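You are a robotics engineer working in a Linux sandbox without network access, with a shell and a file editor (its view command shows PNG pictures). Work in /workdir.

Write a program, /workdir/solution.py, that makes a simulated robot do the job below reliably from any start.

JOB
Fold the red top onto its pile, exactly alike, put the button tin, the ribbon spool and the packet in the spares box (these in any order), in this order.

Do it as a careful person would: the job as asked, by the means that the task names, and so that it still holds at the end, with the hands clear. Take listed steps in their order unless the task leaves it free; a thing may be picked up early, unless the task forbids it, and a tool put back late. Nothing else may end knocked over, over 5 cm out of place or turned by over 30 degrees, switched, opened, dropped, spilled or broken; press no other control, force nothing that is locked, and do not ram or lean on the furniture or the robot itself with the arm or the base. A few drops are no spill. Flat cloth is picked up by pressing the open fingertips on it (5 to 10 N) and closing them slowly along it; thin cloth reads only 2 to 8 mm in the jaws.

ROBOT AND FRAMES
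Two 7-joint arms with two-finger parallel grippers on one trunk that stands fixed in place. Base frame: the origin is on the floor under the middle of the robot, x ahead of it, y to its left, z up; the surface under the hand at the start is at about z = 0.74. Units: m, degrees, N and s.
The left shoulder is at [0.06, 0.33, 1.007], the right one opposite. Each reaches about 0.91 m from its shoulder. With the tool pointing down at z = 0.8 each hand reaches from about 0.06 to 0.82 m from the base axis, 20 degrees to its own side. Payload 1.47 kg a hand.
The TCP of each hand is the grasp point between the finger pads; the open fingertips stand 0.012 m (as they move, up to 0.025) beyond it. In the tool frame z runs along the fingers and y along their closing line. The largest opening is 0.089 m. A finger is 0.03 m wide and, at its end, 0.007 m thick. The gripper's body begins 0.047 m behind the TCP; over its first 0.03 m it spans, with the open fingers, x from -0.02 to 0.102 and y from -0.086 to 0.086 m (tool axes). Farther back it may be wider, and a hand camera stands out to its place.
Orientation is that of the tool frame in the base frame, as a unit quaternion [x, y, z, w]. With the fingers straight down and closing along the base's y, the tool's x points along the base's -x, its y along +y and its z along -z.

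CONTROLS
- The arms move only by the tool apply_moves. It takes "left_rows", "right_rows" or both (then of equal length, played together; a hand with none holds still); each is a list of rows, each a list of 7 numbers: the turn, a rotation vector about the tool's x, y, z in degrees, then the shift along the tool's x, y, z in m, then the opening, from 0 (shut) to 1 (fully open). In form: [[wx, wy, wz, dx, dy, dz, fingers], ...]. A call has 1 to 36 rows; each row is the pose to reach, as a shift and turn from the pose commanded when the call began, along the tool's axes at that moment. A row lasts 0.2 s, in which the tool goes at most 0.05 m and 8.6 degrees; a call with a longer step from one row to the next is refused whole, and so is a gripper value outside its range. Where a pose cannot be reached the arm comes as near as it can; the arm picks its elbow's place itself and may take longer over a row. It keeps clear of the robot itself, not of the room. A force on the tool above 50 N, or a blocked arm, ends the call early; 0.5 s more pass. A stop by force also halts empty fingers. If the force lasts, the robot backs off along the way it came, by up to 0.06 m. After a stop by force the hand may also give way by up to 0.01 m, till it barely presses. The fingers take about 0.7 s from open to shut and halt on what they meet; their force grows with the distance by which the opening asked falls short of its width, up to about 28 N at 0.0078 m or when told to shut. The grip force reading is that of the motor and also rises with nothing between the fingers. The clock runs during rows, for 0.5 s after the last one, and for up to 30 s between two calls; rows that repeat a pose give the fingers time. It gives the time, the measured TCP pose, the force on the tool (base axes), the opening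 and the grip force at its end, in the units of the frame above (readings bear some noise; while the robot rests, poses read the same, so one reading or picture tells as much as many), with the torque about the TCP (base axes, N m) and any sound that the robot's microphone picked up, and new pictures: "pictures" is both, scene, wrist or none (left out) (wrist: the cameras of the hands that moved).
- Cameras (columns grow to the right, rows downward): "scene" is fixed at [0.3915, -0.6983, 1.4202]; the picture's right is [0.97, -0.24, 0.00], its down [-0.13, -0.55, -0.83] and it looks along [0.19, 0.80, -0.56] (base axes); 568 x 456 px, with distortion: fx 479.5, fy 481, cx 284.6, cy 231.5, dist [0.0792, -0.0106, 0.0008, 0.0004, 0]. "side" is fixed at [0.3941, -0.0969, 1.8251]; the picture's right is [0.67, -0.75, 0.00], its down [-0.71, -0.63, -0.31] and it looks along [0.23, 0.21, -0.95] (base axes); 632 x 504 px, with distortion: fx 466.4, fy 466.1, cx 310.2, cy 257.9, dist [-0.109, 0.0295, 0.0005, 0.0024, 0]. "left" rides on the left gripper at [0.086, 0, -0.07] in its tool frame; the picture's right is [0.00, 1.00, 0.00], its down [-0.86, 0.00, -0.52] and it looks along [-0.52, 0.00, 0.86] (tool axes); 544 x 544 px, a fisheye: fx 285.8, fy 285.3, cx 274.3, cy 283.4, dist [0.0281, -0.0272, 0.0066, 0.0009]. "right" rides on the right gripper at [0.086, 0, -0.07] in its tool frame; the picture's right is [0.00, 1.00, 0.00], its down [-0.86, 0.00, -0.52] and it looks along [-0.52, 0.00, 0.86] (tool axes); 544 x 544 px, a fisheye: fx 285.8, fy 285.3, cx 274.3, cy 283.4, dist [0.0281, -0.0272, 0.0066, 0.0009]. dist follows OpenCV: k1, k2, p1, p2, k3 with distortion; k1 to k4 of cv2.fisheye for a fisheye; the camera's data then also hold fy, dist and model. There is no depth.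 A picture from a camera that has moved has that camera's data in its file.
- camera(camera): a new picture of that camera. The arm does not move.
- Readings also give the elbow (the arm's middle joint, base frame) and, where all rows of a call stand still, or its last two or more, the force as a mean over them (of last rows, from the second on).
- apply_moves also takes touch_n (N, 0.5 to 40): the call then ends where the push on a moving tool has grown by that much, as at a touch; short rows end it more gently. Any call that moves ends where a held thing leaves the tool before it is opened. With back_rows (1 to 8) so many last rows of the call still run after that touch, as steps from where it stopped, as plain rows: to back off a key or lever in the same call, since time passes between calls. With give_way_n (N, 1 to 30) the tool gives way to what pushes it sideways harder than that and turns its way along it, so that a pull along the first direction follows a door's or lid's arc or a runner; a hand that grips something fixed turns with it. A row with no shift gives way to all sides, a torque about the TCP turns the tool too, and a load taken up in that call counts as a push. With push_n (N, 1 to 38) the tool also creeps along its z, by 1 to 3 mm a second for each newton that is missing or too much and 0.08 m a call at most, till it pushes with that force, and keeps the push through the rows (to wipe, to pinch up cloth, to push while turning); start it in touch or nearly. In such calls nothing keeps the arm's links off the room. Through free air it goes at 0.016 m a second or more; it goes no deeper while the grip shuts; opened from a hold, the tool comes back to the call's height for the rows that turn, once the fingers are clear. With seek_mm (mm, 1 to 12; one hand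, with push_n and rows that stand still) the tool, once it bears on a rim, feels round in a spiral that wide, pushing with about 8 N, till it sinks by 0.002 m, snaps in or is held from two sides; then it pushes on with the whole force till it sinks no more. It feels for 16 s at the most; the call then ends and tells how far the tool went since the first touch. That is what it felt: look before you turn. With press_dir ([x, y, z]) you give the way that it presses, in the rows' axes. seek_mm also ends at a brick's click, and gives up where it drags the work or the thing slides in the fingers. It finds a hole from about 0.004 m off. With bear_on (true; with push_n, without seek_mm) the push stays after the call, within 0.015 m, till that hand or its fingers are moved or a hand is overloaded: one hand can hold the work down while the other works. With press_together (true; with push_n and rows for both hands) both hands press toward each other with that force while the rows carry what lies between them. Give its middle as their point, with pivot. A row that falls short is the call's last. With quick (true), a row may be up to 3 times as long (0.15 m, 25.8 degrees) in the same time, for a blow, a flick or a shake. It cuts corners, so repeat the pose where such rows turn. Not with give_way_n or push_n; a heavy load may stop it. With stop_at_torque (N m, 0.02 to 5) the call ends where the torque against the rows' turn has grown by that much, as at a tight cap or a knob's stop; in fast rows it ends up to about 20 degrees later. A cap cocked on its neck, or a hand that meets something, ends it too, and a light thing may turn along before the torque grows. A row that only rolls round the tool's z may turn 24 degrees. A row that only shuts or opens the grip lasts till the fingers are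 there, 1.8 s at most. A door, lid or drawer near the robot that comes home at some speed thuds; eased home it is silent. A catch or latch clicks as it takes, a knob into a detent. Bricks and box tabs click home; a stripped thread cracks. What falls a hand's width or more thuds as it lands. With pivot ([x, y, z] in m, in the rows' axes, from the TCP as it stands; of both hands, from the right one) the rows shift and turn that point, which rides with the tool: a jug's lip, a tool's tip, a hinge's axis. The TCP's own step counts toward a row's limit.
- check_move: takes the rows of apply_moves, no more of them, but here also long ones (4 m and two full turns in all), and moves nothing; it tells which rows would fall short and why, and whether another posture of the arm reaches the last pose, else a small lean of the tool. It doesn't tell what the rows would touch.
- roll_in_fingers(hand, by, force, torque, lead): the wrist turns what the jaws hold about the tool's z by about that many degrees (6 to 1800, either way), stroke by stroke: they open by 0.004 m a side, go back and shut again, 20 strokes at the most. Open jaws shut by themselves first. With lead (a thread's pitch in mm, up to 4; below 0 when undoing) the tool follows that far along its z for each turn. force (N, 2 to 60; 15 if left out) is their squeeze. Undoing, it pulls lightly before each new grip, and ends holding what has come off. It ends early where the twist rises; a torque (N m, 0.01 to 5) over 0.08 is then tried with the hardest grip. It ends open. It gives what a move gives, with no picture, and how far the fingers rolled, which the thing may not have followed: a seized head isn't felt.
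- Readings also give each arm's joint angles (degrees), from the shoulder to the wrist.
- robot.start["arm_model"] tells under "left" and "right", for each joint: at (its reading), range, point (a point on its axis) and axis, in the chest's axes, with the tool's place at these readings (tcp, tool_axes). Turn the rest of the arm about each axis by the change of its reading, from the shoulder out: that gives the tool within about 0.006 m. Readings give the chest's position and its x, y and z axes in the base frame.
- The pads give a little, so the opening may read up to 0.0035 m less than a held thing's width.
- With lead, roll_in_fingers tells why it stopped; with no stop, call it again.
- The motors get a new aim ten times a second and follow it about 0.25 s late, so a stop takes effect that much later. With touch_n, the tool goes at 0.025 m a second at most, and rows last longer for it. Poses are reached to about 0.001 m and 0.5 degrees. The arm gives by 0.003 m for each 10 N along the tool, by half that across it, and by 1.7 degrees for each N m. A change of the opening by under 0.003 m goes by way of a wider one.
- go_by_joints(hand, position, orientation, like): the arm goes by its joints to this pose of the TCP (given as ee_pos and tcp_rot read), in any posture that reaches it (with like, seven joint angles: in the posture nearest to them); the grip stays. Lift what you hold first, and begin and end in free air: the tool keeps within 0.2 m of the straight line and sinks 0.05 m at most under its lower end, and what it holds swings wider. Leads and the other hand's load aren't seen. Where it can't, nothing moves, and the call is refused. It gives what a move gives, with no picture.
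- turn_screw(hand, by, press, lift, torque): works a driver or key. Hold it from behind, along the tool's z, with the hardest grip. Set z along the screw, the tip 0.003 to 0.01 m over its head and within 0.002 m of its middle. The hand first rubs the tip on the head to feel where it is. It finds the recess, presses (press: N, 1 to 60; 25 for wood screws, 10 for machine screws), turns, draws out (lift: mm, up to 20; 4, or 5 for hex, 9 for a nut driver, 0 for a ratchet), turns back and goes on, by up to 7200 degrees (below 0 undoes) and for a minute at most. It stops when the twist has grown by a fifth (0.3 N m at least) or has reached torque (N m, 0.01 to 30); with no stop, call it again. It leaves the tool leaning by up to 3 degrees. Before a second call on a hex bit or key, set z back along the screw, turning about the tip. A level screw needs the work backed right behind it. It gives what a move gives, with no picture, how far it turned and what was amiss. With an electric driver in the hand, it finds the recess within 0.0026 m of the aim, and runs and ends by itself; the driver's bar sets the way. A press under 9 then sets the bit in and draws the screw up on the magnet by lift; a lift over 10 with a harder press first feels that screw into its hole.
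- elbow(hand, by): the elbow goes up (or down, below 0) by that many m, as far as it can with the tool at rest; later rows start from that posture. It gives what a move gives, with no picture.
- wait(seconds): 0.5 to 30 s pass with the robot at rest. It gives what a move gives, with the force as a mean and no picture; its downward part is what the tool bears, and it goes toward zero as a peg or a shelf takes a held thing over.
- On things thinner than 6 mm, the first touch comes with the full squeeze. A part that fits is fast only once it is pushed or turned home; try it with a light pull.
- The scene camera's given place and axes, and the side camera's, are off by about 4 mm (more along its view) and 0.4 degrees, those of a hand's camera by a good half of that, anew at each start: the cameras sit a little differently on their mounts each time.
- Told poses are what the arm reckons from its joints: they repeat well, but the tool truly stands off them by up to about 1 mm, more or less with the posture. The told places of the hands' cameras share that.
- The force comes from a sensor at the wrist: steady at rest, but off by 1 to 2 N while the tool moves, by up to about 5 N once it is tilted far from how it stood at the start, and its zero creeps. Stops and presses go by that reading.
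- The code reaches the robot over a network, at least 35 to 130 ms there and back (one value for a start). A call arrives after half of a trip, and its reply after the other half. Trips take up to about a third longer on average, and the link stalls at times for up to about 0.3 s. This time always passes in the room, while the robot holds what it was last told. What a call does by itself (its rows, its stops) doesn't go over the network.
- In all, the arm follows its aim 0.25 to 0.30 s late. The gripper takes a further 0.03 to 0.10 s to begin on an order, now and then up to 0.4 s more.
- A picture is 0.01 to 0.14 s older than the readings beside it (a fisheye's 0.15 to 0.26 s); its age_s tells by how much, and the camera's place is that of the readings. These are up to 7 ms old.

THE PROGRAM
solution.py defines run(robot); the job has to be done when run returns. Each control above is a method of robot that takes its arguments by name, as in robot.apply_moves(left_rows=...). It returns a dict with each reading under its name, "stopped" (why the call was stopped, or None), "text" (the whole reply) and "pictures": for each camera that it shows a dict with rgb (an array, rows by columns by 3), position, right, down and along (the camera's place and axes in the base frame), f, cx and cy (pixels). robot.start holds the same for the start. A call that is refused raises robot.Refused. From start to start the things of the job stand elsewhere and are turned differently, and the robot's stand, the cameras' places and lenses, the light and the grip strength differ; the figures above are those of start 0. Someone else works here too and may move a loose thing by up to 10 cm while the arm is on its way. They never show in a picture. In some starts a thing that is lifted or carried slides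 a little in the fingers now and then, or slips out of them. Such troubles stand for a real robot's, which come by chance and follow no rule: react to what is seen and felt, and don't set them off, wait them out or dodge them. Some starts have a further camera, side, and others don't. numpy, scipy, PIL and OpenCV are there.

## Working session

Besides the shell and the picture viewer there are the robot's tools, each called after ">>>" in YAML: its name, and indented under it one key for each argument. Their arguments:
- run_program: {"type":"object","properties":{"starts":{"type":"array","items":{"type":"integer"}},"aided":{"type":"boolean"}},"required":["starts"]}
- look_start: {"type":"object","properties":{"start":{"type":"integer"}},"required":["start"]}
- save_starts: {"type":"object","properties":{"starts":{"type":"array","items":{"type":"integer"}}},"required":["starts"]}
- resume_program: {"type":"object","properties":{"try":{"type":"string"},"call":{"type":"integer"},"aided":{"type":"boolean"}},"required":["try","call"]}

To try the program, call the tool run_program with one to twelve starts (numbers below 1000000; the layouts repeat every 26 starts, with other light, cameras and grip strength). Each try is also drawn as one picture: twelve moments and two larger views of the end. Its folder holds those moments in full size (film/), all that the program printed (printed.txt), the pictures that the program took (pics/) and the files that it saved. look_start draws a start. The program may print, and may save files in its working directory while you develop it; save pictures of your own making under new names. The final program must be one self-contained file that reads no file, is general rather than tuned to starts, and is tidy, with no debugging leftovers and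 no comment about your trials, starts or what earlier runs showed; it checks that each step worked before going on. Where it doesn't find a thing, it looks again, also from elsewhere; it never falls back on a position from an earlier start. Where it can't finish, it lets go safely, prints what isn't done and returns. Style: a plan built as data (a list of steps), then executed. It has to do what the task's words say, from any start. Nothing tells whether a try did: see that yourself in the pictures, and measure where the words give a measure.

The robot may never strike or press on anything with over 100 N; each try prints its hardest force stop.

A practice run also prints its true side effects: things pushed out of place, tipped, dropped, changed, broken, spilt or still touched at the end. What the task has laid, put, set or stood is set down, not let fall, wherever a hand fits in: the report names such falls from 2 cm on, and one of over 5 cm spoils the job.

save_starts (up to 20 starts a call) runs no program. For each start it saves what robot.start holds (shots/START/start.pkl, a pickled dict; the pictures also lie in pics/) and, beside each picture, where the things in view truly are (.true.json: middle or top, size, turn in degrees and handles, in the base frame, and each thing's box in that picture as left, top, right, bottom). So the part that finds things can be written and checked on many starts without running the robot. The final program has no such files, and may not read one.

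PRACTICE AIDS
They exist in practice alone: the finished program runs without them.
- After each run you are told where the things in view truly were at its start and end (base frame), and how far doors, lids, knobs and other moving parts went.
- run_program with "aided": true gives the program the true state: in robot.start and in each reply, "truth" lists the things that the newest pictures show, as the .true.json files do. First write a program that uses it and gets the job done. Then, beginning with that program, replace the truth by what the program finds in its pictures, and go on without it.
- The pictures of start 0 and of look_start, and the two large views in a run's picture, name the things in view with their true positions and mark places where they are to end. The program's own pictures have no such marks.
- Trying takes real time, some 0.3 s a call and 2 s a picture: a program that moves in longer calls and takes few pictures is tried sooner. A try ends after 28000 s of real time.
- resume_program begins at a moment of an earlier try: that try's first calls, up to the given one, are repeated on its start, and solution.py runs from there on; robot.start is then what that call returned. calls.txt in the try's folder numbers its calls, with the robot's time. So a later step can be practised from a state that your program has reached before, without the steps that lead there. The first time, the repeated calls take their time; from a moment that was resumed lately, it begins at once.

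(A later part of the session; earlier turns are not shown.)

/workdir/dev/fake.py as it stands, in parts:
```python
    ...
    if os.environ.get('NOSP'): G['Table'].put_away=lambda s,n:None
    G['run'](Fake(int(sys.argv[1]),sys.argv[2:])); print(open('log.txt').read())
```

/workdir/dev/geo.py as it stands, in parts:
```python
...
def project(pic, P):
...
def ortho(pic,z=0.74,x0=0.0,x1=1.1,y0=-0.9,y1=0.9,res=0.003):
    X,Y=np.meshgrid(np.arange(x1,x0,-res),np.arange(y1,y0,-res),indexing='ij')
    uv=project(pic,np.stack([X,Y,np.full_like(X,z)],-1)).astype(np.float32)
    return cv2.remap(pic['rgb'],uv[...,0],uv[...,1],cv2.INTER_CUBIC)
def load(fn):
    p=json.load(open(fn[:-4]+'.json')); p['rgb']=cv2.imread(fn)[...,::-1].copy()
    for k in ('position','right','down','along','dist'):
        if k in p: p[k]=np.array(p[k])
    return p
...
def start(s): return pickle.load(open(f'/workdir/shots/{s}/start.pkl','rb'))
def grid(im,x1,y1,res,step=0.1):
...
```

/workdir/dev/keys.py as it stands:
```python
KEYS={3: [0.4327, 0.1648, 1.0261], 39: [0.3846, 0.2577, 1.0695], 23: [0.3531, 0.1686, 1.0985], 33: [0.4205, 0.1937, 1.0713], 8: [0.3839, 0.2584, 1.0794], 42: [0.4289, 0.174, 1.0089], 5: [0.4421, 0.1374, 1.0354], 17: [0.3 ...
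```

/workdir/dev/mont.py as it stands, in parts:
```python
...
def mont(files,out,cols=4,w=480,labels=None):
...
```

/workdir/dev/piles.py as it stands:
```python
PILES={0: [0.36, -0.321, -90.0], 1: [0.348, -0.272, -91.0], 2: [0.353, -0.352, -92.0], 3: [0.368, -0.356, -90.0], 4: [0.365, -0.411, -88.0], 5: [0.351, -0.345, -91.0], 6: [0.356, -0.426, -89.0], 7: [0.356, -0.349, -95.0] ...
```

```bash
cd /workdir/dev; sed -i 's/s.thick=0.003/s.thick=0.0045/g' fake.py; sed -i "s/    G\['run'\](Fake/    if os.environ.get('NOSP'): G['Table'].put_away=lambda s,n:None\n    G['run'](Fake/" fake.py; R=../runs/014_start3/pics; NOSP=1 python fake.py 28 $R/007_right.png $R/005_left.png $R/017_left.png $R/033_left.png $R/033_left.png $R/046_left.png $R/046_left.png $R/060_left.png $R/060_left.png $R/086_left.png | cut -c1-200 | tail -7; python - <<'E'
exec(open('keys.py').read())
import numpy as np
print(min((np.linalg.norm(np.subtract(KEYS[a],KEYS[b])),a,b) for a in KEYS for b in KEYS if a<b))
E
```

```text
[look] 110/3
[packet] 110/3 0.193 0.203 0.005 0.17
[shut] 121/3 l:[0.448,0.276,0.748] y269 l[0,-12] Fz0 w4.5 j0 r:[0.445,0.15,0.748] y89 l[0,12] Fz0 w4.5 j0
[hang] 123/3 l:[0.337,0.279,0.985] y269 l[0,-12] Fz0 w4.5 j0 r:[0.334,0.153,0.985] y89 l[0,12] Fz0 w4.5 j0 scene
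[release] 131/3 l:[0.251,-0.316,0.76] y270 l[0,-12] Fz0 w4.5 j0 r:[0.251,-0.442,0.76] y90 l[0,12] Fz0 w4.5 j0
[end] 138/3 scene

(np.float64(0.0021000000000000437), 23, 28)
```

>>> run_program:
  starts: [28,29,30,31,32,36,37,38,39,40,45,50]
  aided: true

```text
start 28: the program ran to its end; ended at 256 s after 131 calls; force stops 0; side effects: none; picture: runs/018_start28/film.png
truly, at the start (base frame, m): red top middle [0.399, 0.162, 0.772], its own corners (two of the hem, then the upper outer ends) [[0.384, 0.084, 0.741], [0.393, 0.156, 0.741], [0.506, 0.186, 0.741], [0.311, 0.128, 0.741]], the middle of its top edge [0.441, 0.238, 0.745], 20% lying open; button tin middle [0.512, -0.096, 0.756], turned 56.0 degrees; spares box top [0.61, -0.34, 0.753], turned -90.0 degrees; ribbon spool middle [0.675, -0.186, 0.761], turned -38.0 degrees; packet middle [0.596, -0.166, 0.759], turned -106.0 degrees; folded red top middle [0.353, -0.352, 0.801], turned -92.0 degrees; folded red top middle [0.359, -0.347, 0.78], turned -90.0 degrees; folded red top middle [0.353, -0.356, 0.759], turned -93.0 degrees; order board middle [0.353, -0.351, 0.744], turned -92.0 degrees
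truly, at the end (base frame, m): red top middle [0.36, -0.355, 0.822], its own corners (two of the hem, then the upper outer ends) [[0.386, -0.296, 0.824], [0.381, -0.405, 0.817], [0.434, -0.362, 0.817], [0.448, -0.338, 0.814]], the middle of its top edge [0.486, -0.373, 0.796], 34% lying open; button tin middle [0.579, -0.314, 0.763], turned 29.0 degrees; spares box top [0.61, -0.34, 0.753], turned -90.0 degrees; ribbon spool middle [0.648, -0.316, 0.765], turned -52.0 degrees; packet middle [0.609, -0.365, 0.763], turned 179.0 degrees; spares box middle [0.61, -0.34, 0.766], turned -90.0 degrees; folded red top middle [0.353, -0.352, 0.801], turned -92.0 degrees; folded red top middle [0.359, -0.348, 0.78], turned -90.0 degrees; spares board middle [0.61, -0.26, 0.744], turned -90.0 degrees; folded red top middle [0.353, -0.356, 0.759], turned -93.0 degrees; order board middle [0.353, -0.351, 0.744], turned -92.0 degrees

start 29: the program ran to its end; ended at 255 s after 134 calls; force stops 0; side effects: none; picture: runs/018_start29/film.png
truly, at the start (base frame, m): red top middle [0.403, 0.052, 0.772], its own corners (two of the hem, then the upper outer ends) [[0.409, -0.027, 0.741], [0.399, 0.045, 0.741], [0.5, 0.103, 0.741], [0.327, -0.005, 0.741]], the middle of its top edge [0.423, 0.136, 0.745], 21% lying open; button tin middle [0.667, -0.219, 0.759], turned -37.0 degrees; spares box top [0.61, -0.34, 0.753], turned -90.0 degrees; ribbon spool middle [0.515, -0.117, 0.758], turned 86.0 degrees; packet middle [0.58, -0.212, 0.759], turned -164.0 degrees; folded red top middle [0.368, -0.356, 0.801], turned -90.0 degrees; folded red top middle [0.375, -0.351, 0.78], turned -89.0 degrees; folded red top middle [0.368, -0.359, 0.759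], turned -92.0 degrees; order board middle [0.368, -0.356, 0.744], turned -90.0 degrees
truly, at the end (base frame, m): red top middle [0.375, -0.35, 0.822], its own corners (two of the hem, then the upper outer ends) [[0.403, -0.239, 0.787], [0.433, -0.438, 0.813], [0.434, -0.391, 0.816], [0.427, -0.325, 0.825]], the middle of its top edge [0.508, -0.338, 0.797], 35% lying open; button tin middle [0.582, -0.313, 0.763], turned -87.0 degrees; spares box top [0.61, -0.34, 0.753], turned -90.0 degrees; ribbon spool middle [0.65, -0.316, 0.765], turned 63.0 degrees; packet middle [0.612, -0.365, 0.763], turned -180.0 degrees; folded red top middle [0.368, -0.357, 0.801], turned -90.0 degrees; spares box middle [0.61, -0.34, 0.766], turned -90.0 degrees; folded red top middle [0.375, -0.351, 0.78], turned -89.0 degrees; spares board middle [0.61, -0.26, 0.744], turned -90.0 degrees; folded red top middle [0.368, -0.359, 0.759], turned -92.0 degrees; order board middle [0.368, -0.356, 0.744], turned -90.0 degrees

start 30: the program ran to its end; ended at 214 s after 102 calls; force stops 0; side effects: none; picture: runs/018_start30/film.png
truly, at the start (base frame, m): red top middle [0.48, -0.005, 0.772], its own corners (two of the hem, then the upper outer ends) [[0.484, -0.084, 0.741], [0.476, -0.012, 0.741], [0.578, 0.044, 0.741], [0.403, -0.06, 0.741]], the middle of its top edge [0.502, 0.079, 0.745], 21% lying open; button tin middle [0.6, -0.132, 0.75], turned -13.0 degrees; spares box top [0.655, -0.413, 0.753], turned 175.0 degrees; ribbon spool middle [0.701, -0.123, 0.752], turned -156.0 degrees; packet middle [0.667, -0.253, 0.759], turned 128.0 degrees; folded red top middle [0.365, -0.411, 0.801], turned -88.0 degrees; folded red top middle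 [0.373, -0.404, 0.78], turned -87.0 degrees; folded red top middle [0.367, -0.412, 0.759], turned -90.0 degrees; order board middle [0.365, -0.41, 0.744], turned -88.0 degrees; spares board middle [0.61, -0.36, 0.744], turned -90.0 degrees; spares box middle [0.655, -0.413, 0.766], turned 175.0 degrees
truly, at the end (base frame, m): red top middle [0.415, 0.105, 0.751], its own corners (two of the hem, then the upper outer ends) [[0.617, 0.144, 0.752], [0.559, 0.002, 0.741], [0.33, 0.018, 0.77], [0.298, 0.098, 0.76]], the middle of its top edge [0.307, 0.094, 0.742], 47% lying open; button tin middle [0.624, -0.382, 0.763], turned -39.0 degrees; spares box top [0.655, -0.413, 0.753], turned 175.0 degrees; ribbon spool middle [0.692, -0.391, 0.765], turned -179.0 degrees; packet middle [0.654, -0.437, 0.763], turned 174.0 degrees; spares box middle [0.655, -0.413, 0.766], turned 175.0 degrees; spares board middle [0.61, -0.36, 0.744], turned -90.0 degrees; folded red top middle [0.365, -0.411, 0.801], turned -88.0 degrees; folded red top middle [0.373, -0.404, 0.78], turned -87.0 degrees; folded red top middle [0.367, -0.412, 0.759], turned -90.0 degrees; order board middle [0.365, -0.41, 0.744], turned -88.0 degrees

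start 31: the program ran to its end; ended at 209 s after 102 calls; force stops 0; side effects: none; picture: runs/018_start31/film.png
truly, at the start (base frame, m): red top middle [0.401, 0.075, 0.772], its own corners (two of the hem, then the upper outer ends) [[0.414, -0.003, 0.741], [0.398, 0.068, 0.741], [0.495, 0.134, 0.741], [0.33, 0.013, 0.741]], the middle of its top edge [0.416, 0.161, 0.745], 21% lying open; button tin middle [0.549, -0.124, 0.758], turned -154.0 degrees; spares box top [0.628, -0.364, 0.753], turned -84.0 degrees; ribbon spool middle [0.599, -0.239, 0.761], turned -65.0 degrees; packet middle [0.743, -0.17, 0.75], turned 86.0 degrees; folded red top middle [0.351, -0.345, 0.801], turned -91.0 degrees; folded red top middle [0.357, -0.34, 0.78], turned -90.0 degrees; folded red top middle [0.351, -0.348, 0.759], turned -93.0 degrees; order board middle [0.351, -0.344, 0.744], turned -91.0 degrees; spares board middle [0.621, -0.285, 0.744], turned -84.0 degrees; spares box middle [0.628, -0.364, 0.766], turned -84.0 degrees
truly, at the end (base frame, m): red top middle [0.421, 0.222, 0.75], its own corners (two of the hem, then the upper outer ends) [[0.605, 0.343, 0.751], [0.581, 0.071, 0.742], [0.316, 0.218, 0.76], [0.32, 0.22, 0.77]], the middle of its top edge [0.26, 0.23, 0.742], 51% lying open; button tin middle [0.595, -0.347, 0.763], turned -169.0 degrees; spares box top [0.628, -0.364, 0.753], turned -85.0 degrees; ribbon spool middle [0.665, -0.338, 0.765], turned -118.0 degrees; packet middle [0.631, -0.391, 0.763], turned 6.0 degrees; spares box middle [0.628, -0.364, 0.766], turned -85.0 degrees; spares board middle [0.621, -0.285, 0.744], turned -84.0 degrees; folded red top middle [0.351, -0.345, 0.801], turned -91.0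 degrees; folded red top middle [0.357, -0.34, 0.78], turned -90.0 degrees; folded red top middle [0.351, -0.348, 0.759], turned -93.0 degrees; order board middle [0.351, -0.344, 0.744], turned -91.0 degrees

start 32: the program ran to its end; ended at 205 s after 102 calls; force stops 0; side effects: none; picture: runs/018_start32/film.png
truly, at the start (base frame, m): red top middle [0.425, 0.044, 0.772], its own corners (two of the hem, then the upper outer ends) [[0.419, -0.035, 0.741], [0.421, 0.038, 0.741], [0.529, 0.08, 0.741], [0.342, 0.0, 0.741]], the middle of its top edge [0.458, 0.124, 0.745], 21% lying open; button tin middle [0.618, -0.281, 0.759], turned 31.0 degrees; spares box top [0.661, -0.4, 0.753], turned 88.0 degrees; ribbon spool middle [0.723, -0.142, 0.752], turned 128.0 degrees; packet middle [0.76, -0.267, 0.75], turned 53.0 degrees; folded red top middle [0.356, -0.426, 0.801], turned -89.0 degrees; folded red top middle [0.364, -0.419, 0.78], turned -88.0 degrees; folded red top middle [0.356, -0.428, 0.759], turned -90.0 degrees; order board middle [0.355, -0.425, 0.744], turned -89.0 degrees
truly, at the end (base frame, m): red top middle [0.453, 0.142, 0.75], its own corners (two of the hem, then the upper outer ends) [[0.659, 0.203, 0.76], [0.599, 0.028, 0.742], [0.36, 0.107, 0.753], [0.347, 0.102, 0.769]], the middle of its top edge [0.275, 0.12, 0.742], 48% lying open; button tin middle [0.626, -0.373, 0.763], turned -37.0 degrees; spares box top [0.661, -0.4, 0.753], turned 88.0 degrees; ribbon spool middle [0.697, -0.377, 0.765], turned 111.0 degrees; packet middle [0.655, -0.426, 0.763], turned -3.0 degrees; spares box middle [0.661, -0.4, 0.766], turned 88.0 degrees; spares board middle [0.61, -0.36, 0.744], turned -90.0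 degrees; folded red top middle [0.356, -0.426, 0.801], turned -89.0 degrees; folded red top middle [0.364, -0.419, 0.78], turned -88.0 degrees; folded red top middle [0.356, -0.428, 0.759], turned -90.0 degrees; order board middle [0.355, -0.425, 0.744], turned -89.0 degrees

start 36: the program ran to its end; ended at 259 s after 131 calls; force stops 0; side effects: none; picture: runs/018_start36/film.png
truly, at the start (base frame, m): red top middle [0.393, 0.054, 0.772], its own corners (two of the hem, then the upper outer ends) [[0.41, -0.023, 0.741], [0.391, 0.047, 0.741], [0.483, 0.119, 0.741], [0.326, -0.012, 0.741]], the middle of its top edge [0.402, 0.141, 0.745], 21% lying open; button tin middle [0.755, -0.261, 0.75], turned 8.0 degrees; spares box top [0.604, -0.26, 0.753], turned 179.0 degrees; ribbon spool middle [0.753, -0.165, 0.752], turned -160.0 degrees; packet middle [0.58, -0.105, 0.759], turned -120.0 degrees; folded red top middle [0.357, -0.333, 0.801], turned -95.0 degrees; folded red top middle [0.363, -0.331, 0.78], turned -94.0 degrees; folded red top middle [0.356, -0.339, 0.759], turned -97.0 degrees; order board middle [0.357, -0.332, 0.744], turned -95.0 degrees
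truly, at the end (base frame, m): red top middle [0.363, -0.338, 0.827], its own corners (two of the hem, then the upper outer ends) [[0.444, -0.265, 0.824], [0.406, -0.389, 0.813], [0.427, -0.325, 0.826], [0.412, -0.412, 0.828]], the middle of its top edge [0.485, -0.343, 0.83], 26% lying open; button tin middle [0.571, -0.237, 0.763], turned 3.0 degrees; spares box top [0.604, -0.26, 0.753], turned 179.0 degrees; ribbon spool middle [0.636, -0.238, 0.765], turned -170.0 degrees; packet middle [0.605, -0.288, 0.763], turned -180.0 degrees; spares box middle [0.604, -0.26, 0.766], turned 179.0 degrees; folded red top middle [0.357, -0.333, 0.801], turned -95.0 degrees; spares board middle [0.613, -0.255, 0.744], turned -89.0 degrees; folded red top middle [0.363, -0.331, 0.78], turned -94.0 degrees; folded red top middle [0.356, -0.339, 0.759], turned -97.0 degrees; order board middle [0.357, -0.332, 0.744], turned -95.0 degrees

start 37: the program ran to its end; ended at 248 s after 120 calls; force stops 0; side effects: none; picture: runs/018_start37/film.png
truly, at the start (base frame, m): red top middle [0.49, 0.163, 0.772], its own corners (two of the hem, then the upper outer ends) [[0.486, 0.084, 0.741], [0.486, 0.157, 0.741], [0.594, 0.201, 0.741], [0.407, 0.117, 0.741]], the middle of its top edge [0.522, 0.244, 0.745], 20% lying open; button tin middle [0.698, -0.075, 0.757], turned -163.0 degrees; spares box top [0.74, -0.318, 0.753], turned -84.0 degrees; ribbon spool middle [0.752, -0.17, 0.761], turned 153.0 degrees; packet middle [0.625, -0.097, 0.757], turned 168.0 degrees
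truly, at the end (base frame, m): red top middle [0.464, -0.29, 0.825], its own corners (two of the hem, then the upper outer ends) [[0.511, -0.203, 0.809], [0.505, -0.36, 0.813], [0.527, -0.302, 0.828], [0.524, -0.243, 0.826]], the middle of its top edge [0.587, -0.259, 0.806], 32% lying open; button tin middle [0.705, -0.3, 0.763], turned -178.0 degrees; spares box top [0.74, -0.318, 0.753], turned -85.0 degrees; ribbon spool middle [0.776, -0.292, 0.765], turned 146.0 degrees; packet middle [0.746, -0.347, 0.763], turned -174.0 degrees; spares box middle [0.74, -0.318, 0.766], turned -85.0 degrees; folded red top middle [0.468, -0.304, 0.801], turned -89.0 degrees; spares board middle [0.733, -0.239, 0.744], turned -85.0 degrees; folded red top middle [0.475, -0.298, 0.78], turned -88.0 degrees; folded red top middle [0.468, -0.306, 0.759], turned -90.0 degrees; order board middle [0.467, -0.304, 0.744], turned -89.0 degrees

start 38: the program ran to its end; ended at 209 s after 101 calls; force stops 0; side effects: none; picture: runs/018_start38/film.png
truly, at the start (base frame, m): red top middle [0.397, -0.05, 0.772], its own corners (two of the hem, then the upper outer ends) [[0.397, -0.13, 0.741], [0.393, -0.057, 0.741], [0.498, -0.007, 0.741], [0.317, -0.101, 0.741]], the middle of its top edge [0.424, 0.032, 0.745], 20% lying open; button tin middle [0.62, -0.125, 0.75], turned 67.0 degrees; spares box top [0.615, -0.456, 0.753], turned -98.0 degrees; ribbon spool middle [0.713, -0.136, 0.752], turned 157.0 degrees; packet middle [0.663, -0.331, 0.759], turned -99.0 degrees; folded red top middle [0.354, -0.428, 0.801], turned -91.0 degrees; folded red top middle [0.361, -0.423, 0.78], turned -90.0 degrees; folded red top middle [0.354, -0.431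, 0.759], turned -92.0 degrees; order board middle [0.354, -0.427, 0.744], turned -91.0 degrees
truly, at the end (base frame, m): red top middle [0.431, 0.134, 0.748], its own corners (two of the hem, then the upper outer ends) [[0.66, 0.195, 0.754], [0.576, -0.035, 0.746], [0.324, 0.132, 0.754], [0.311, 0.144, 0.751]], the middle of its top edge [0.251, 0.159, 0.744], 57% lying open; button tin middle [0.587, -0.426, 0.763], turned 38.0 degrees; spares box top [0.615, -0.456, 0.753], turned -98.0 degrees; ribbon spool middle [0.652, -0.438, 0.765], turned 131.0 degrees; packet middle [0.613, -0.482, 0.763], turned 171.0 degrees; spares box middle [0.615, -0.456, 0.766], turned -98.0 degrees; folded red top middle [0.354, -0.428, 0.801], turned -91.0 degrees; spares board middle [0.626, -0.376, 0.744], turned -98.0 degrees; folded red top middle [0.361, -0.423, 0.78], turned -90.0 degrees; folded red top middle [0.354, -0.431, 0.759], turned -92.0 degrees; order board middle [0.354, -0.427, 0.744], turned -91.0 degrees

start 39: the program ran to its end; ended at 199 s after 97 calls; force stops 0; side effects: none; picture: runs/018_start39/film.png
truly, at the start (base frame, m): red top middle [0.489, 0.168, 0.772], its own corners (two of the hem, then the upper outer ends) [[0.481, 0.089, 0.741], [0.485, 0.161, 0.741], [0.595, 0.199, 0.741], [0.404, 0.126, 0.741]], the middle of its top edge [0.526, 0.246, 0.745], 20% lying open; button tin middle [0.629, -0.088, 0.759], turned -74.0 degrees; spares box top [0.611, -0.303, 0.753], turned -90.0 degrees; ribbon spool middle [0.756, -0.143, 0.752], turned -111.0 degrees; packet middle [0.698, 0.013, 0.75], turned -134.0 degrees; folded red top middle [0.349, -0.29, 0.801], turned -87.0 degrees; folded red top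 middle [0.357, -0.282, 0.78], turned -85.0 degrees; folded red top middle [0.352, -0.29, 0.759], turned -88.0 degrees; order board middle [0.349, -0.289, 0.744], turned -87.0 degrees; spares board middle [0.611, -0.223, 0.744], turned -90.0 degrees; spares box middle [0.611, -0.303, 0.766], turned -90.0 degrees
truly, at the end (base frame, m): red top middle [0.457, 0.213, 0.747], its own corners (two of the hem, then the upper outer ends) [[0.682, 0.336, 0.742], [0.658, 0.058, 0.742], [0.343, 0.023, 0.755], [0.357, 0.382, 0.761]], the middle of its top edge [0.331, 0.233, 0.742], 82% lying open; button tin middle [0.583, -0.271, 0.763], turned -127.0 degrees; spares box top [0.612, -0.3, 0.753], turned -90.0 degrees; ribbon spool middle [0.646, -0.273, 0.765], turned -126.0 degrees; packet middle [0.613, -0.322, 0.763], turned -180.0 degrees; spares box middle [0.612, -0.3, 0.766], turned -90.0 degrees; folded red top middle [0.349, -0.29, 0.801], turned -87.0 degrees; spares board middle [0.612, -0.223, 0.744], turned -90.0 degrees; folded red top middle [0.357, -0.282, 0.78], turned -85.0 degrees; folded red top middle [0.352, -0.29, 0.759], turned -88.0 degrees; order board middle [0.349, -0.289, 0.744], turned -87.0 degrees

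start 40: the program ran to its end; ended at 237 s after 114 calls; force stops 0; side effects: none; picture: runs/018_start40/film.png
truly, at the start (base frame, m): red top middle [0.418, 0.098, 0.772], its own corners (two of the hem, then the upper outer ends) [[0.413, 0.019, 0.741], [0.414, 0.092, 0.741], [0.522, 0.135, 0.741], [0.335, 0.053, 0.741]], the middle of its top edge [0.45, 0.179, 0.745], 21% lying open; button tin middle [0.569, -0.209, 0.759], turned 163.0 degrees; spares box top [0.631, -0.403, 0.753], turned -89.0 degrees; ribbon spool middle [0.597, -0.077, 0.752], turned 104.0 degrees; packet middle [0.759, -0.215, 0.75], turned 28.0 degrees; folded red top middle [0.36, -0.397, 0.801], turned -85.0 degrees; folded red top middle [0.367, -0.387, 0.78], turned -84.0 degrees; folded red top middle [0.362, -0.395, 0.759], turned -86.0 degrees; order board middle [0.36, -0.396, 0.744], turned -85.0 degrees; spares board middle [0.629, -0.323, 0.744], turned -89.0 degrees; spares box middle [0.631, -0.403, 0.766], turned -89.0 degrees
truly, at the end (base frame, m): red top middle [0.429, 0.182, 0.75], its own corners (two of the hem, then the upper outer ends) [[0.633, 0.304, 0.742], [0.574, 0.027, 0.742], [0.298, 0.207, 0.765], [0.333, 0.148, 0.755]], the middle of its top edge [0.268, 0.205, 0.742], 53% lying open; button tin middle [0.601, -0.377, 0.763], turned 153.0 degrees; spares box top [0.631, -0.402, 0.753], turned -88.0 degrees; ribbon spool middle [0.663, -0.375, 0.765], turned 78.0 degrees; packet middle [0.629, -0.426, 0.763], turned 3.0 degrees; spares box middle [0.631, -0.402, 0.766], turned -88.0 degrees; folded red top middle [0.36, -0.397, 0.801], turned -85.0 degrees; spares board middle [0.629, -0.323, 0.744], turned -89.0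 degrees; folded red top middle [0.367, -0.387, 0.78], turned -84.0 degrees; folded red top middle [0.362, -0.395, 0.759], turned -86.0 degrees; order board middle [0.36, -0.396, 0.744], turned -85.0 degrees

start 45: the program ran to its end; ended at 227 s after 110 calls; force stops 0; side effects: none; picture: runs/018_start45/film.png
truly, at the start (base frame, m): red top middle [0.398, 0.151, 0.772], its own corners (two of the hem, then the upper outer ends) [[0.375, 0.075, 0.741], [0.392, 0.146, 0.741], [0.508, 0.164, 0.741], [0.307, 0.126, 0.741]], the middle of its top edge [0.448, 0.222, 0.745], 20% lying open; button tin middle [0.665, -0.097, 0.759], turned -19.0 degrees; spares box top [0.612, -0.332, 0.753], turned -91.0 degrees; ribbon spool middle [0.763, -0.2, 0.752], turned -177.0 degrees; packet middle [0.648, -0.211, 0.759], turned -152.0 degrees; folded red top middle [0.366, -0.332, 0.801], turned -87.0 degrees; folded red top middle [0.373, -0.324, 0.78], turned -86.0 degrees; folded red top middle [0.368, -0.333, 0.759], turned -89.0 degrees
truly, at the end (base frame, m): red top middle [0.455, 0.208, 0.75], its own corners (two of the hem, then the upper outer ends) [[0.632, 0.359, 0.742], [0.615, 0.078, 0.742], [0.356, 0.225, 0.747], [0.351, 0.163, 0.759]], the middle of its top edge [0.279, 0.227, 0.742], 51% lying open; button tin middle [0.582, -0.311, 0.763], turned -40.0 degrees; spares box top [0.612, -0.332, 0.753], turned -91.0 degrees; ribbon spool middle [0.644, -0.312, 0.765], turned 172.0 degrees; packet middle [0.614, -0.361, 0.763], turned -180.0 degrees; spares box middle [0.612, -0.332, 0.766], turned -91.0 degrees; folded red top middle [0.366, -0.332, 0.801], turned -87.0 degrees; folded red top middle [0.373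, -0.324, 0.78], turned -86.0 degrees; spares board middle [0.613, -0.252, 0.744], turned -91.0 degrees; folded red top middle [0.368, -0.333, 0.759], turned -89.0 degrees; order board middle [0.365, -0.331, 0.744], turned -88.0 degrees

start 50: the program ran to its end; ended at 181 s after 90 calls; force stops 0; side effects: none; picture: runs/018_start50/film.png
truly, at the start (base frame, m): red top middle [0.377, 0.241, 0.772], its own corners (two of the hem, then the upper outer ends) [[0.348, 0.167, 0.741], [0.371, 0.236, 0.741], [0.487, 0.244, 0.741], [0.284, 0.223, 0.741]], the middle of its top edge [0.432, 0.307, 0.745], 20% lying open; button tin middle [0.742, -0.161, 0.75], turned 94.0 degrees; spares box top [0.61, -0.24, 0.753], turned -90.0 degrees; ribbon spool middle [0.632, -0.018, 0.761], turned 4.0 degrees; packet middle [0.526, -0.009, 0.759], turned 35.0 degrees; folded red top middle [0.357, -0.23, 0.801], turned -93.0 degrees; folded red top middle [0.363, -0.226, 0.78], turned -92.0 degrees; folded red top middle [0.357, -0.234, 0.759], turned -94.0 degrees
truly, at the end (base frame, m): red top middle [0.377, 0.241, 0.772], its own corners (two of the hem, then the upper outer ends) [[0.348, 0.167, 0.741], [0.371, 0.236, 0.741], [0.487, 0.244, 0.741], [0.284, 0.223, 0.741]], the middle of its top edge [0.432, 0.307, 0.745], 20% lying open; button tin middle [0.58, -0.217, 0.763], turned 81.0 degrees; spares box top [0.61, -0.24, 0.753], turned -90.0 degrees; ribbon spool middle [0.642, -0.219, 0.765], turned -2.0 degrees; packet middle [0.614, -0.269, 0.763], turned 1.0 degrees; spares box middle [0.61, -0.24, 0.766], turned -90.0 degrees; folded red top middle [0.357, -0.23, 0.801], turned -93.0 degrees; spares board middle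 [0.61, -0.16, 0.744], turned -90.0 degrees; folded red top middle [0.363, -0.226, 0.78], turned -92.0 degrees; folded red top middle [0.357, -0.234, 0.759], turned -94.0 degrees; order board middle [0.357, -0.229, 0.744], turned -93.0 degrees
```

```bash
cd /workdir/dev; cat > show.py <<'E'
"""show.py RUN idx [starts]: a.png = cloth stages (chosen indices; E = on the pile; S = from the scene camera)"""
import sys,glob,re,subprocess,os
from geo import *; from mont import mont; from fin import fin,br,PILES
run=sys.argv[1]; D=sorted(glob.glob(f'/workdir/runs/{run}_start*'),key=lambda d:int(re.search(r'start(\d+)',d).group(1)))
if len(sys.argv)>3: D=[d for d in D if d.split('start')[1] in sys.argv[3].split(',')]
idx=sys.argv[2].split(','); A=[];L=[]; w=int(os.environ.get('W',300)); res=0.6/w
pos=lambda f:np.array(json.load(open(f[:-3]+'json'))['position'])
for d in D:
    s=int(re.search(r'start(\d+)',d).group(1)); P=PILES[s%26]
    r=[f for f in sorted(glob.glob(d+'/pics/*_right.png'))[1:] if np.linalg.norm(pos(f)[:2]-(P[0]+0.066,P[1]))<0.05 and abs(pos(f)[2]-1.144)<0.01]
    l=[f for f in sorted(glob.glob(d+'/pics/*_left.png'))[1:] if pos(f)[2]>1.21 and pos(f)[0]>0.5]
    k=[i for i,f in enumerate(l) if pos(f)[0]>0.6]; l=l[k[0]:] if k else []
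    for i in idx:
        im,lab=np.zeros((w,w,3),np.uint8),''
        if i=='E':
            if len(r)>1 or (r and os.environ.get('R')): im=fin(r[-1],z=0.828,half=0.16); lab=r[-1][-13:-10]
        elif i=='S':
            f=sorted(glob.glob(d+'/pics/*_scene.png'))[-1]; p=load(f); c=project(p,[*P[:2],0.8]); n=int(p['f']*0.36/np.linalg.norm(p['position']-[*P[:2],0.8]))
            im=br(cv2.getRectSubPix(p['rgb'],(n,n),tuple(map(float,c)))[...,::-1])
        elif -len(l)<=int(i)<len(l):
            p=load(l[int(i)]); y=p['position'][1]; im=grid(br(ortho(p,z=0.745,x0=0.18,x1=0.78,y0=y-0.3,y1=y+0.3,res=res)[...,::-1]),0.78,y+0.3,res); lab=l[int(i)][-12:-9]
        A.append(im); L.append(f'{s} {lab}')
mont(A,'/workdir/dev/a.png',(1800//w)//len(idx)*len(idx),w,L)
E
sed -i 's/ 25: \[0.35/ 24: [0.357,-0.23,-93.0], 25: [0.35/' piles.py; W=225 python show.py 018 1,2,3,4; for s in 30 31 32 38 39 40 45 50; do echo "== $s"; grep -B1 -E "^<run|Error|TROUBLE|TEXT" ../runs/018_start$s/log.txt | grep -v "as much as was asked" | grep -E "^<run|Error|TROUBLE|TEXT" | cut -c1-330; done
```

```text
== 30
<run_path>.Trouble: the fingers caught too little cloth
== 31
<run_path>.Trouble: the fingers caught too little cloth
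== 32
<run_path>.Trouble: the fingers caught too little cloth
== 38
<run_path>.Trouble: the fingers caught too little cloth
== 39
<run_path>.Crumpled: the shoulders didn't open out
== 40
   TEXT left hand out of reach, approached as far as the arm can: row 4 (row 4: the arm would meet the robot's body; short by 0.006 m and 0.0 degrees) left joints allow a turn about the tool's z of: [20.0, 0.0] right joints allow a turn about the tool's z of: [110.0,  [8.9, -56.9, -2.7, 177.5, -1.3, 81.7, 2.7] [25.7, 9.8, 47.8, 
<run_path>.Trouble: the fingers caught too little cloth
TROUBLE the fingers didn't get the ribbon spool
== 45
<run_path>.Trouble: the fingers caught too little cloth
TROUBLE the fingers didn't get the packet
== 50
   TEXT left hand out of reach, approached as far as the arm can: row 5 (row 5: joint 2, 4 at its end (1 is at the shoulder); short by 0.021 m and 0.0 degrees) left joints allow a turn about the tool's z of: [200.0, -140.0] right joints allow a turn about the tool's z [69.9, -115.4, -76.4, 180.9, -86.5, 98.3, 29.4] [38.0, 54.3, 
<run_path>.Trouble: a hand fell short of its pose
```

View /workdir/dev/a.png

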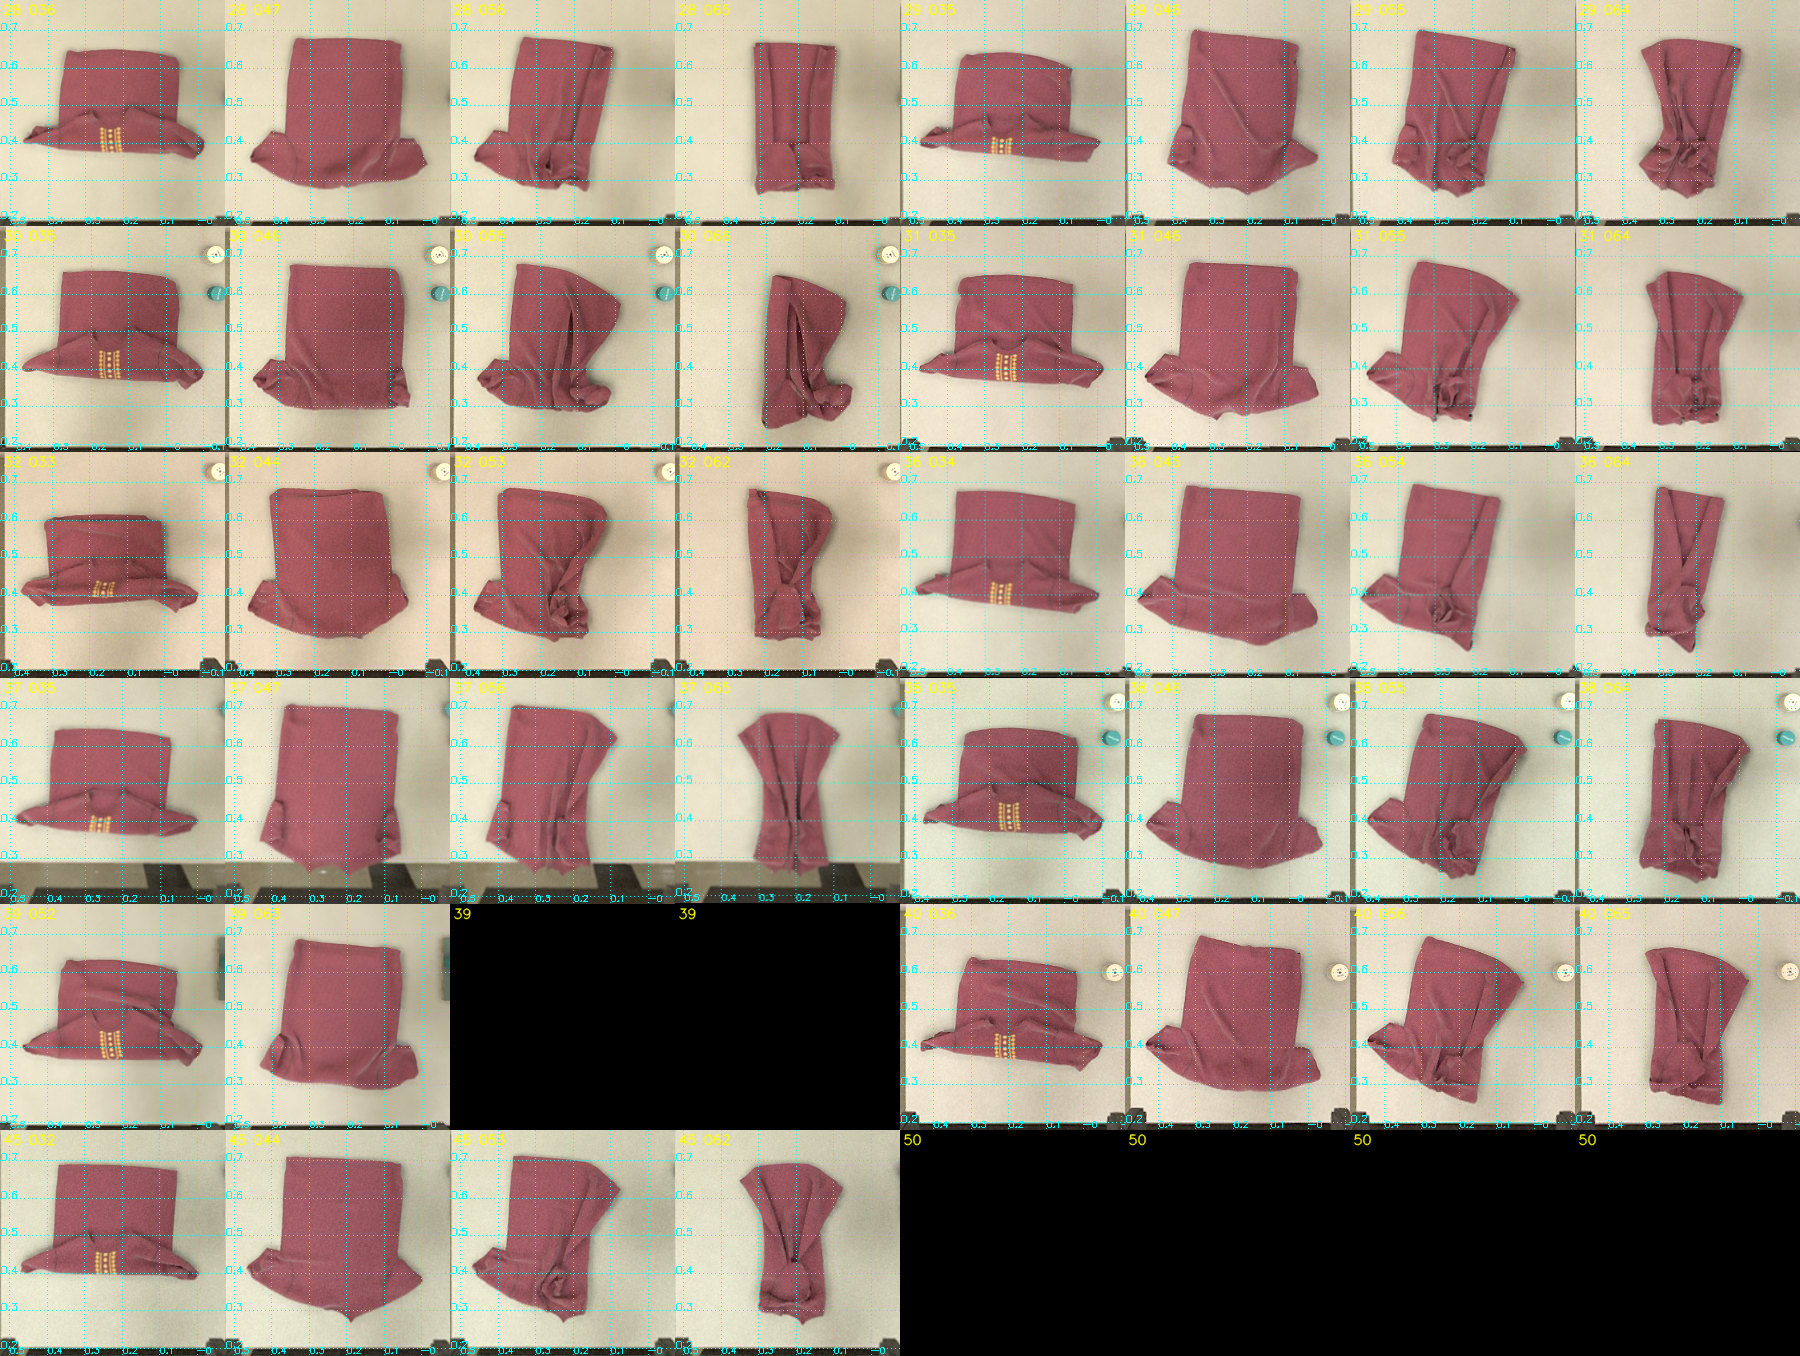

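```bash
cd /workdir/dev; W=300 python show.py 018 5,E,S 28,29,36,37; grep -h -E "packet\]|flat\]" ../runs/018_start{28,29,36,37}/log.txt | cut -c1-100
```

```text
[flat] 50/558 [0.375, 0.222] -4.493 0.274 0.155
[flat] 72/907 [0.278, 0.222] -3.002 0.402 0.151
[packet] 142/1803 0.188 0.209 -0.0 0.198
[flat] 50/528 [0.363, 0.227] -0.546 0.277 0.152
[flat] 72/893 [0.268, 0.229] -2.962 0.421 0.146
[packet] 120/1464 0.2 0.223 -0.012 0.186
[flat] 47/554 [0.371, 0.241] -5.373 0.302 0.158
[flat] 68/892 [0.274, 0.247] -4.737 0.407 0.156
[packet] 118/1553 0.186 0.198 0.004 0.162
[flat] 50/638 [0.37, 0.247] -4.425 0.274 0.157
[flat] 72/975 [0.259, 0.244] -3.641 0.444 0.156
[packet] 126/1599 0.197 0.2 -0.014 0.17
```

View /workdir/dev/a.png

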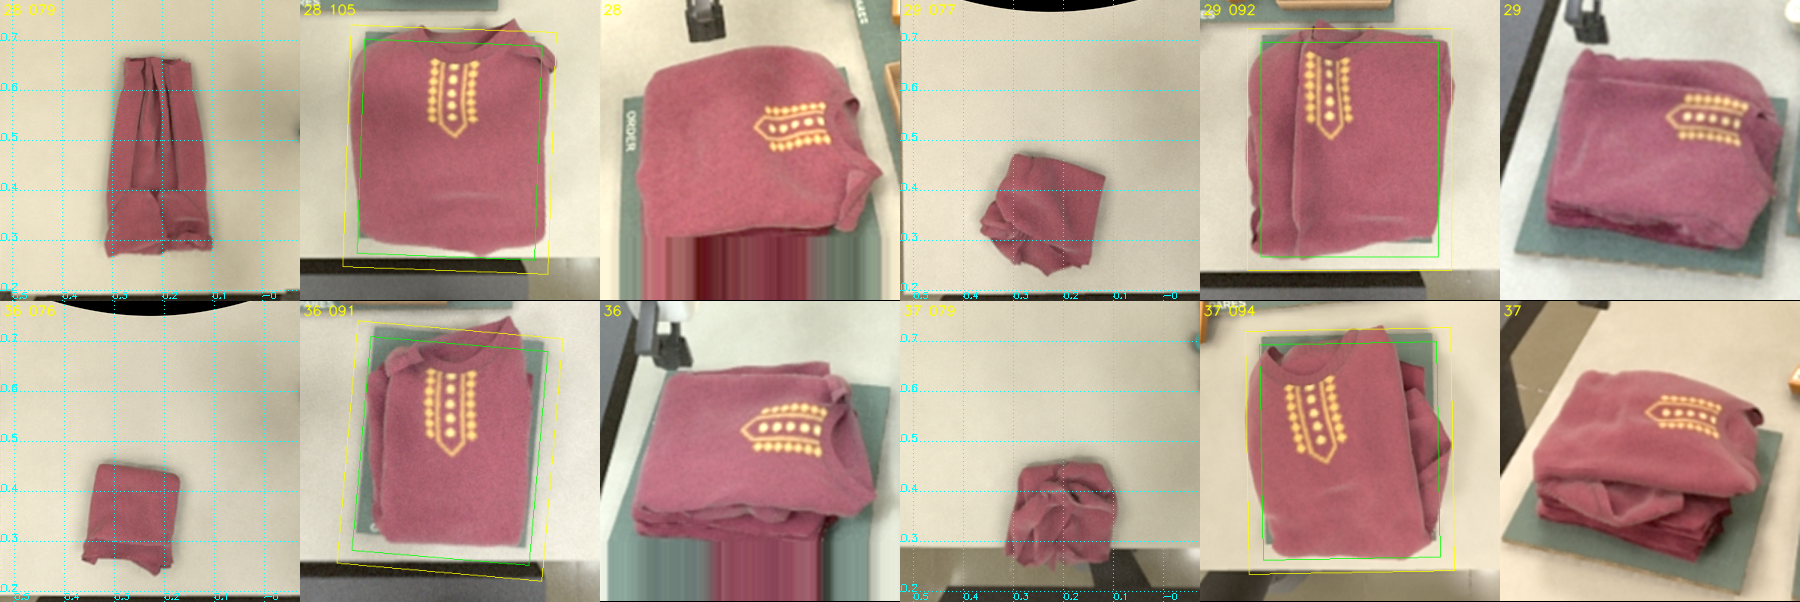

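```bash
cd /workdir/runs; grep -v "^    \|as much as was" 018_start50/log.txt | sed -n '/TEXT/,+8p' | cut -c1-420 | head -12; grep -B2 -A3 "^<run" 018_start50/log.txt | head; grep -n "line" 018_start50/log.txt | head -4; sed -n '/\[flat\]/,$p' 015_start19/log.txt | cut -c1-200; grep -m1 "\[shut\]" 014_start22/log.txt; grep -m1 "\[shut\]" 014_start8/log.txt; cat ../dev/kin.py | head -40
```

```text
   TEXT left hand out of reach, approached as far as the arm can: row 5 (row 5: joint 2, 4 at its end (1 is at the shoulder); short by 0.021 m and 0.0 degrees) left joints allow a turn about the tool's z of: [200.0, -140.0] right joints allow a turn about the tool's z [69.9, -115.4, -76.4, 180.9, -86.5, 98.3, 29.4] [38.0, 54.3, 18.1, 66.1, 2.4, 50.2, 121.6]
en_yoke(); J.fold_side(-1); J.fold_side(1); J.fold_seam(-1); J.fold_seam(1); J.halve(); J.stack()
  File "solution.py", line 667, in spread
  File "solution.py", line 631, in nip
  File "solution.py", line 173, in move
<run_path>.Trouble: a hand fell short of its pose

[box] 86/194
[find] 95/210
  File "solution.py", line 173, in move
    raise Trouble(stopped or "a hand fell short of its pose")
<run_path>.Trouble: a hand fell short of its pose

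[box] 86/194
     tin 0.92 [ 6 -4] | pool 0.10 [ 4 -3] | cket 1.10 [7 0]a-1 |  box 0.89 [ 6 -4]a0
22:  File "solution.py", line 667, in spread
25:  File "solution.py", line 631, in nip
28:  File "solution.py", line 173, in move
[flat] 39/455 [0.382, 0.208] -0.573 0.272 0.155
[shut] 48/503 l:[0.463,0.273,0.747] y269 l[0,-12] Fz2 w2.9 j-3 r:[0.462,0.141,0.747] y89 l[0,12] Fz2 w3.5 j3
[over] 51/545 l:[0.298,0.275,0.752] y269 l[-20,-12] Fz0 w2.9 j-3 r:[0.297,0.143,0.752] y89 l[-20,12] Fz1 w3.5 j12
[open] 54/582 l:[0.268,0.275,0.852] y269 l[-20,-12] Fz-0 w30.7 j-2 r:[0.266,0.143,0.852] y89 l[-20,12] Fz0 w31.7 j12
[look] 58/596
   top [[0.639,0.341,0.742],[0.629,0.049,0.742],[0.344,0.027,0.758],[0.367,0.422,0.751]] neck [0.294, 0.223, 0.751] open 0.83 z 0.785
[flat] 58/596 [0.243, 0.216] -1.874 0.399 0.154
[shut] 84/328 l:[0.303,0.214,0.747] y152 l[17,-10] Fz7 w3.6 j-83 r:[0.477,0.27,0.748] y115 l[-10,22] Fz5 w2.4 j19
[shut] 77/335 l:[0.34,0.132,0.747] y171 l[20,-3] Fz11 w3.5 j80 r:[0.484,0.235,0.748] y134 l[-14,15] Fz5 w4.0 j16
import numpy as np, pickle
from scipy.spatial.transform import Rotation as Rot
from scipy.optimize import least_squares
from lib import orient
D=pickle.load(open('/workdir/shots/0/start.pkl','rb')); M=D['arm_model']; C=np.array(D['chest position'])
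def fk(h,q,pts=False):
    m=M[h]; R=np.eye(3); t=np.zeros(3); P=[]
    for a,p,d in zip(m['axis'],m['point'],np.radians(np.array(q)-m['at'])):
        P.append(R@p+t+C)
        r=Rot.from_rotvec(np.array(a)*d).as_matrix(); t=t+R@(p-r@p); R=R@r
    out=(R@m['tcp']+t+C,R@np.array(m['tool_axes']).T)
    return out+(np.array(P),) if pts else out
def ik(h,p,r,q0=None):
    m=M[h]; lo,hi=np.array(m['range']).T
    if q0 is None: q0=np.array([30,0,0,90,0,90,0.])
    def f(q):
        a,b=fk(h,q); return np.r_[a-p,0.2*Rot.from_matrix(b.T@r.as_matrix()).as_rotvec(),1e-5*(q-q0)]
    s=least_squares(f,q0,bounds=(lo,hi)); return s.x,np.linalg.norm(s.fun[:6])
if __name__=='__main__':
    for z in (0.765,0.85,1.0,1.1,1.2,1.3,1.35):
        out=[]
        for lean in (0,15,30,45,60,90):
            a,b=0.3,1.0
            for i in range(7):
                r=(a+b)/2
                q,e=ik('right',np.array([0.06+r,-0.33,z]),orient(180,lean,0))
                if e<0.001:a=r
                else:b=r
            out.append(round(a,2))
        print(z,out)
```

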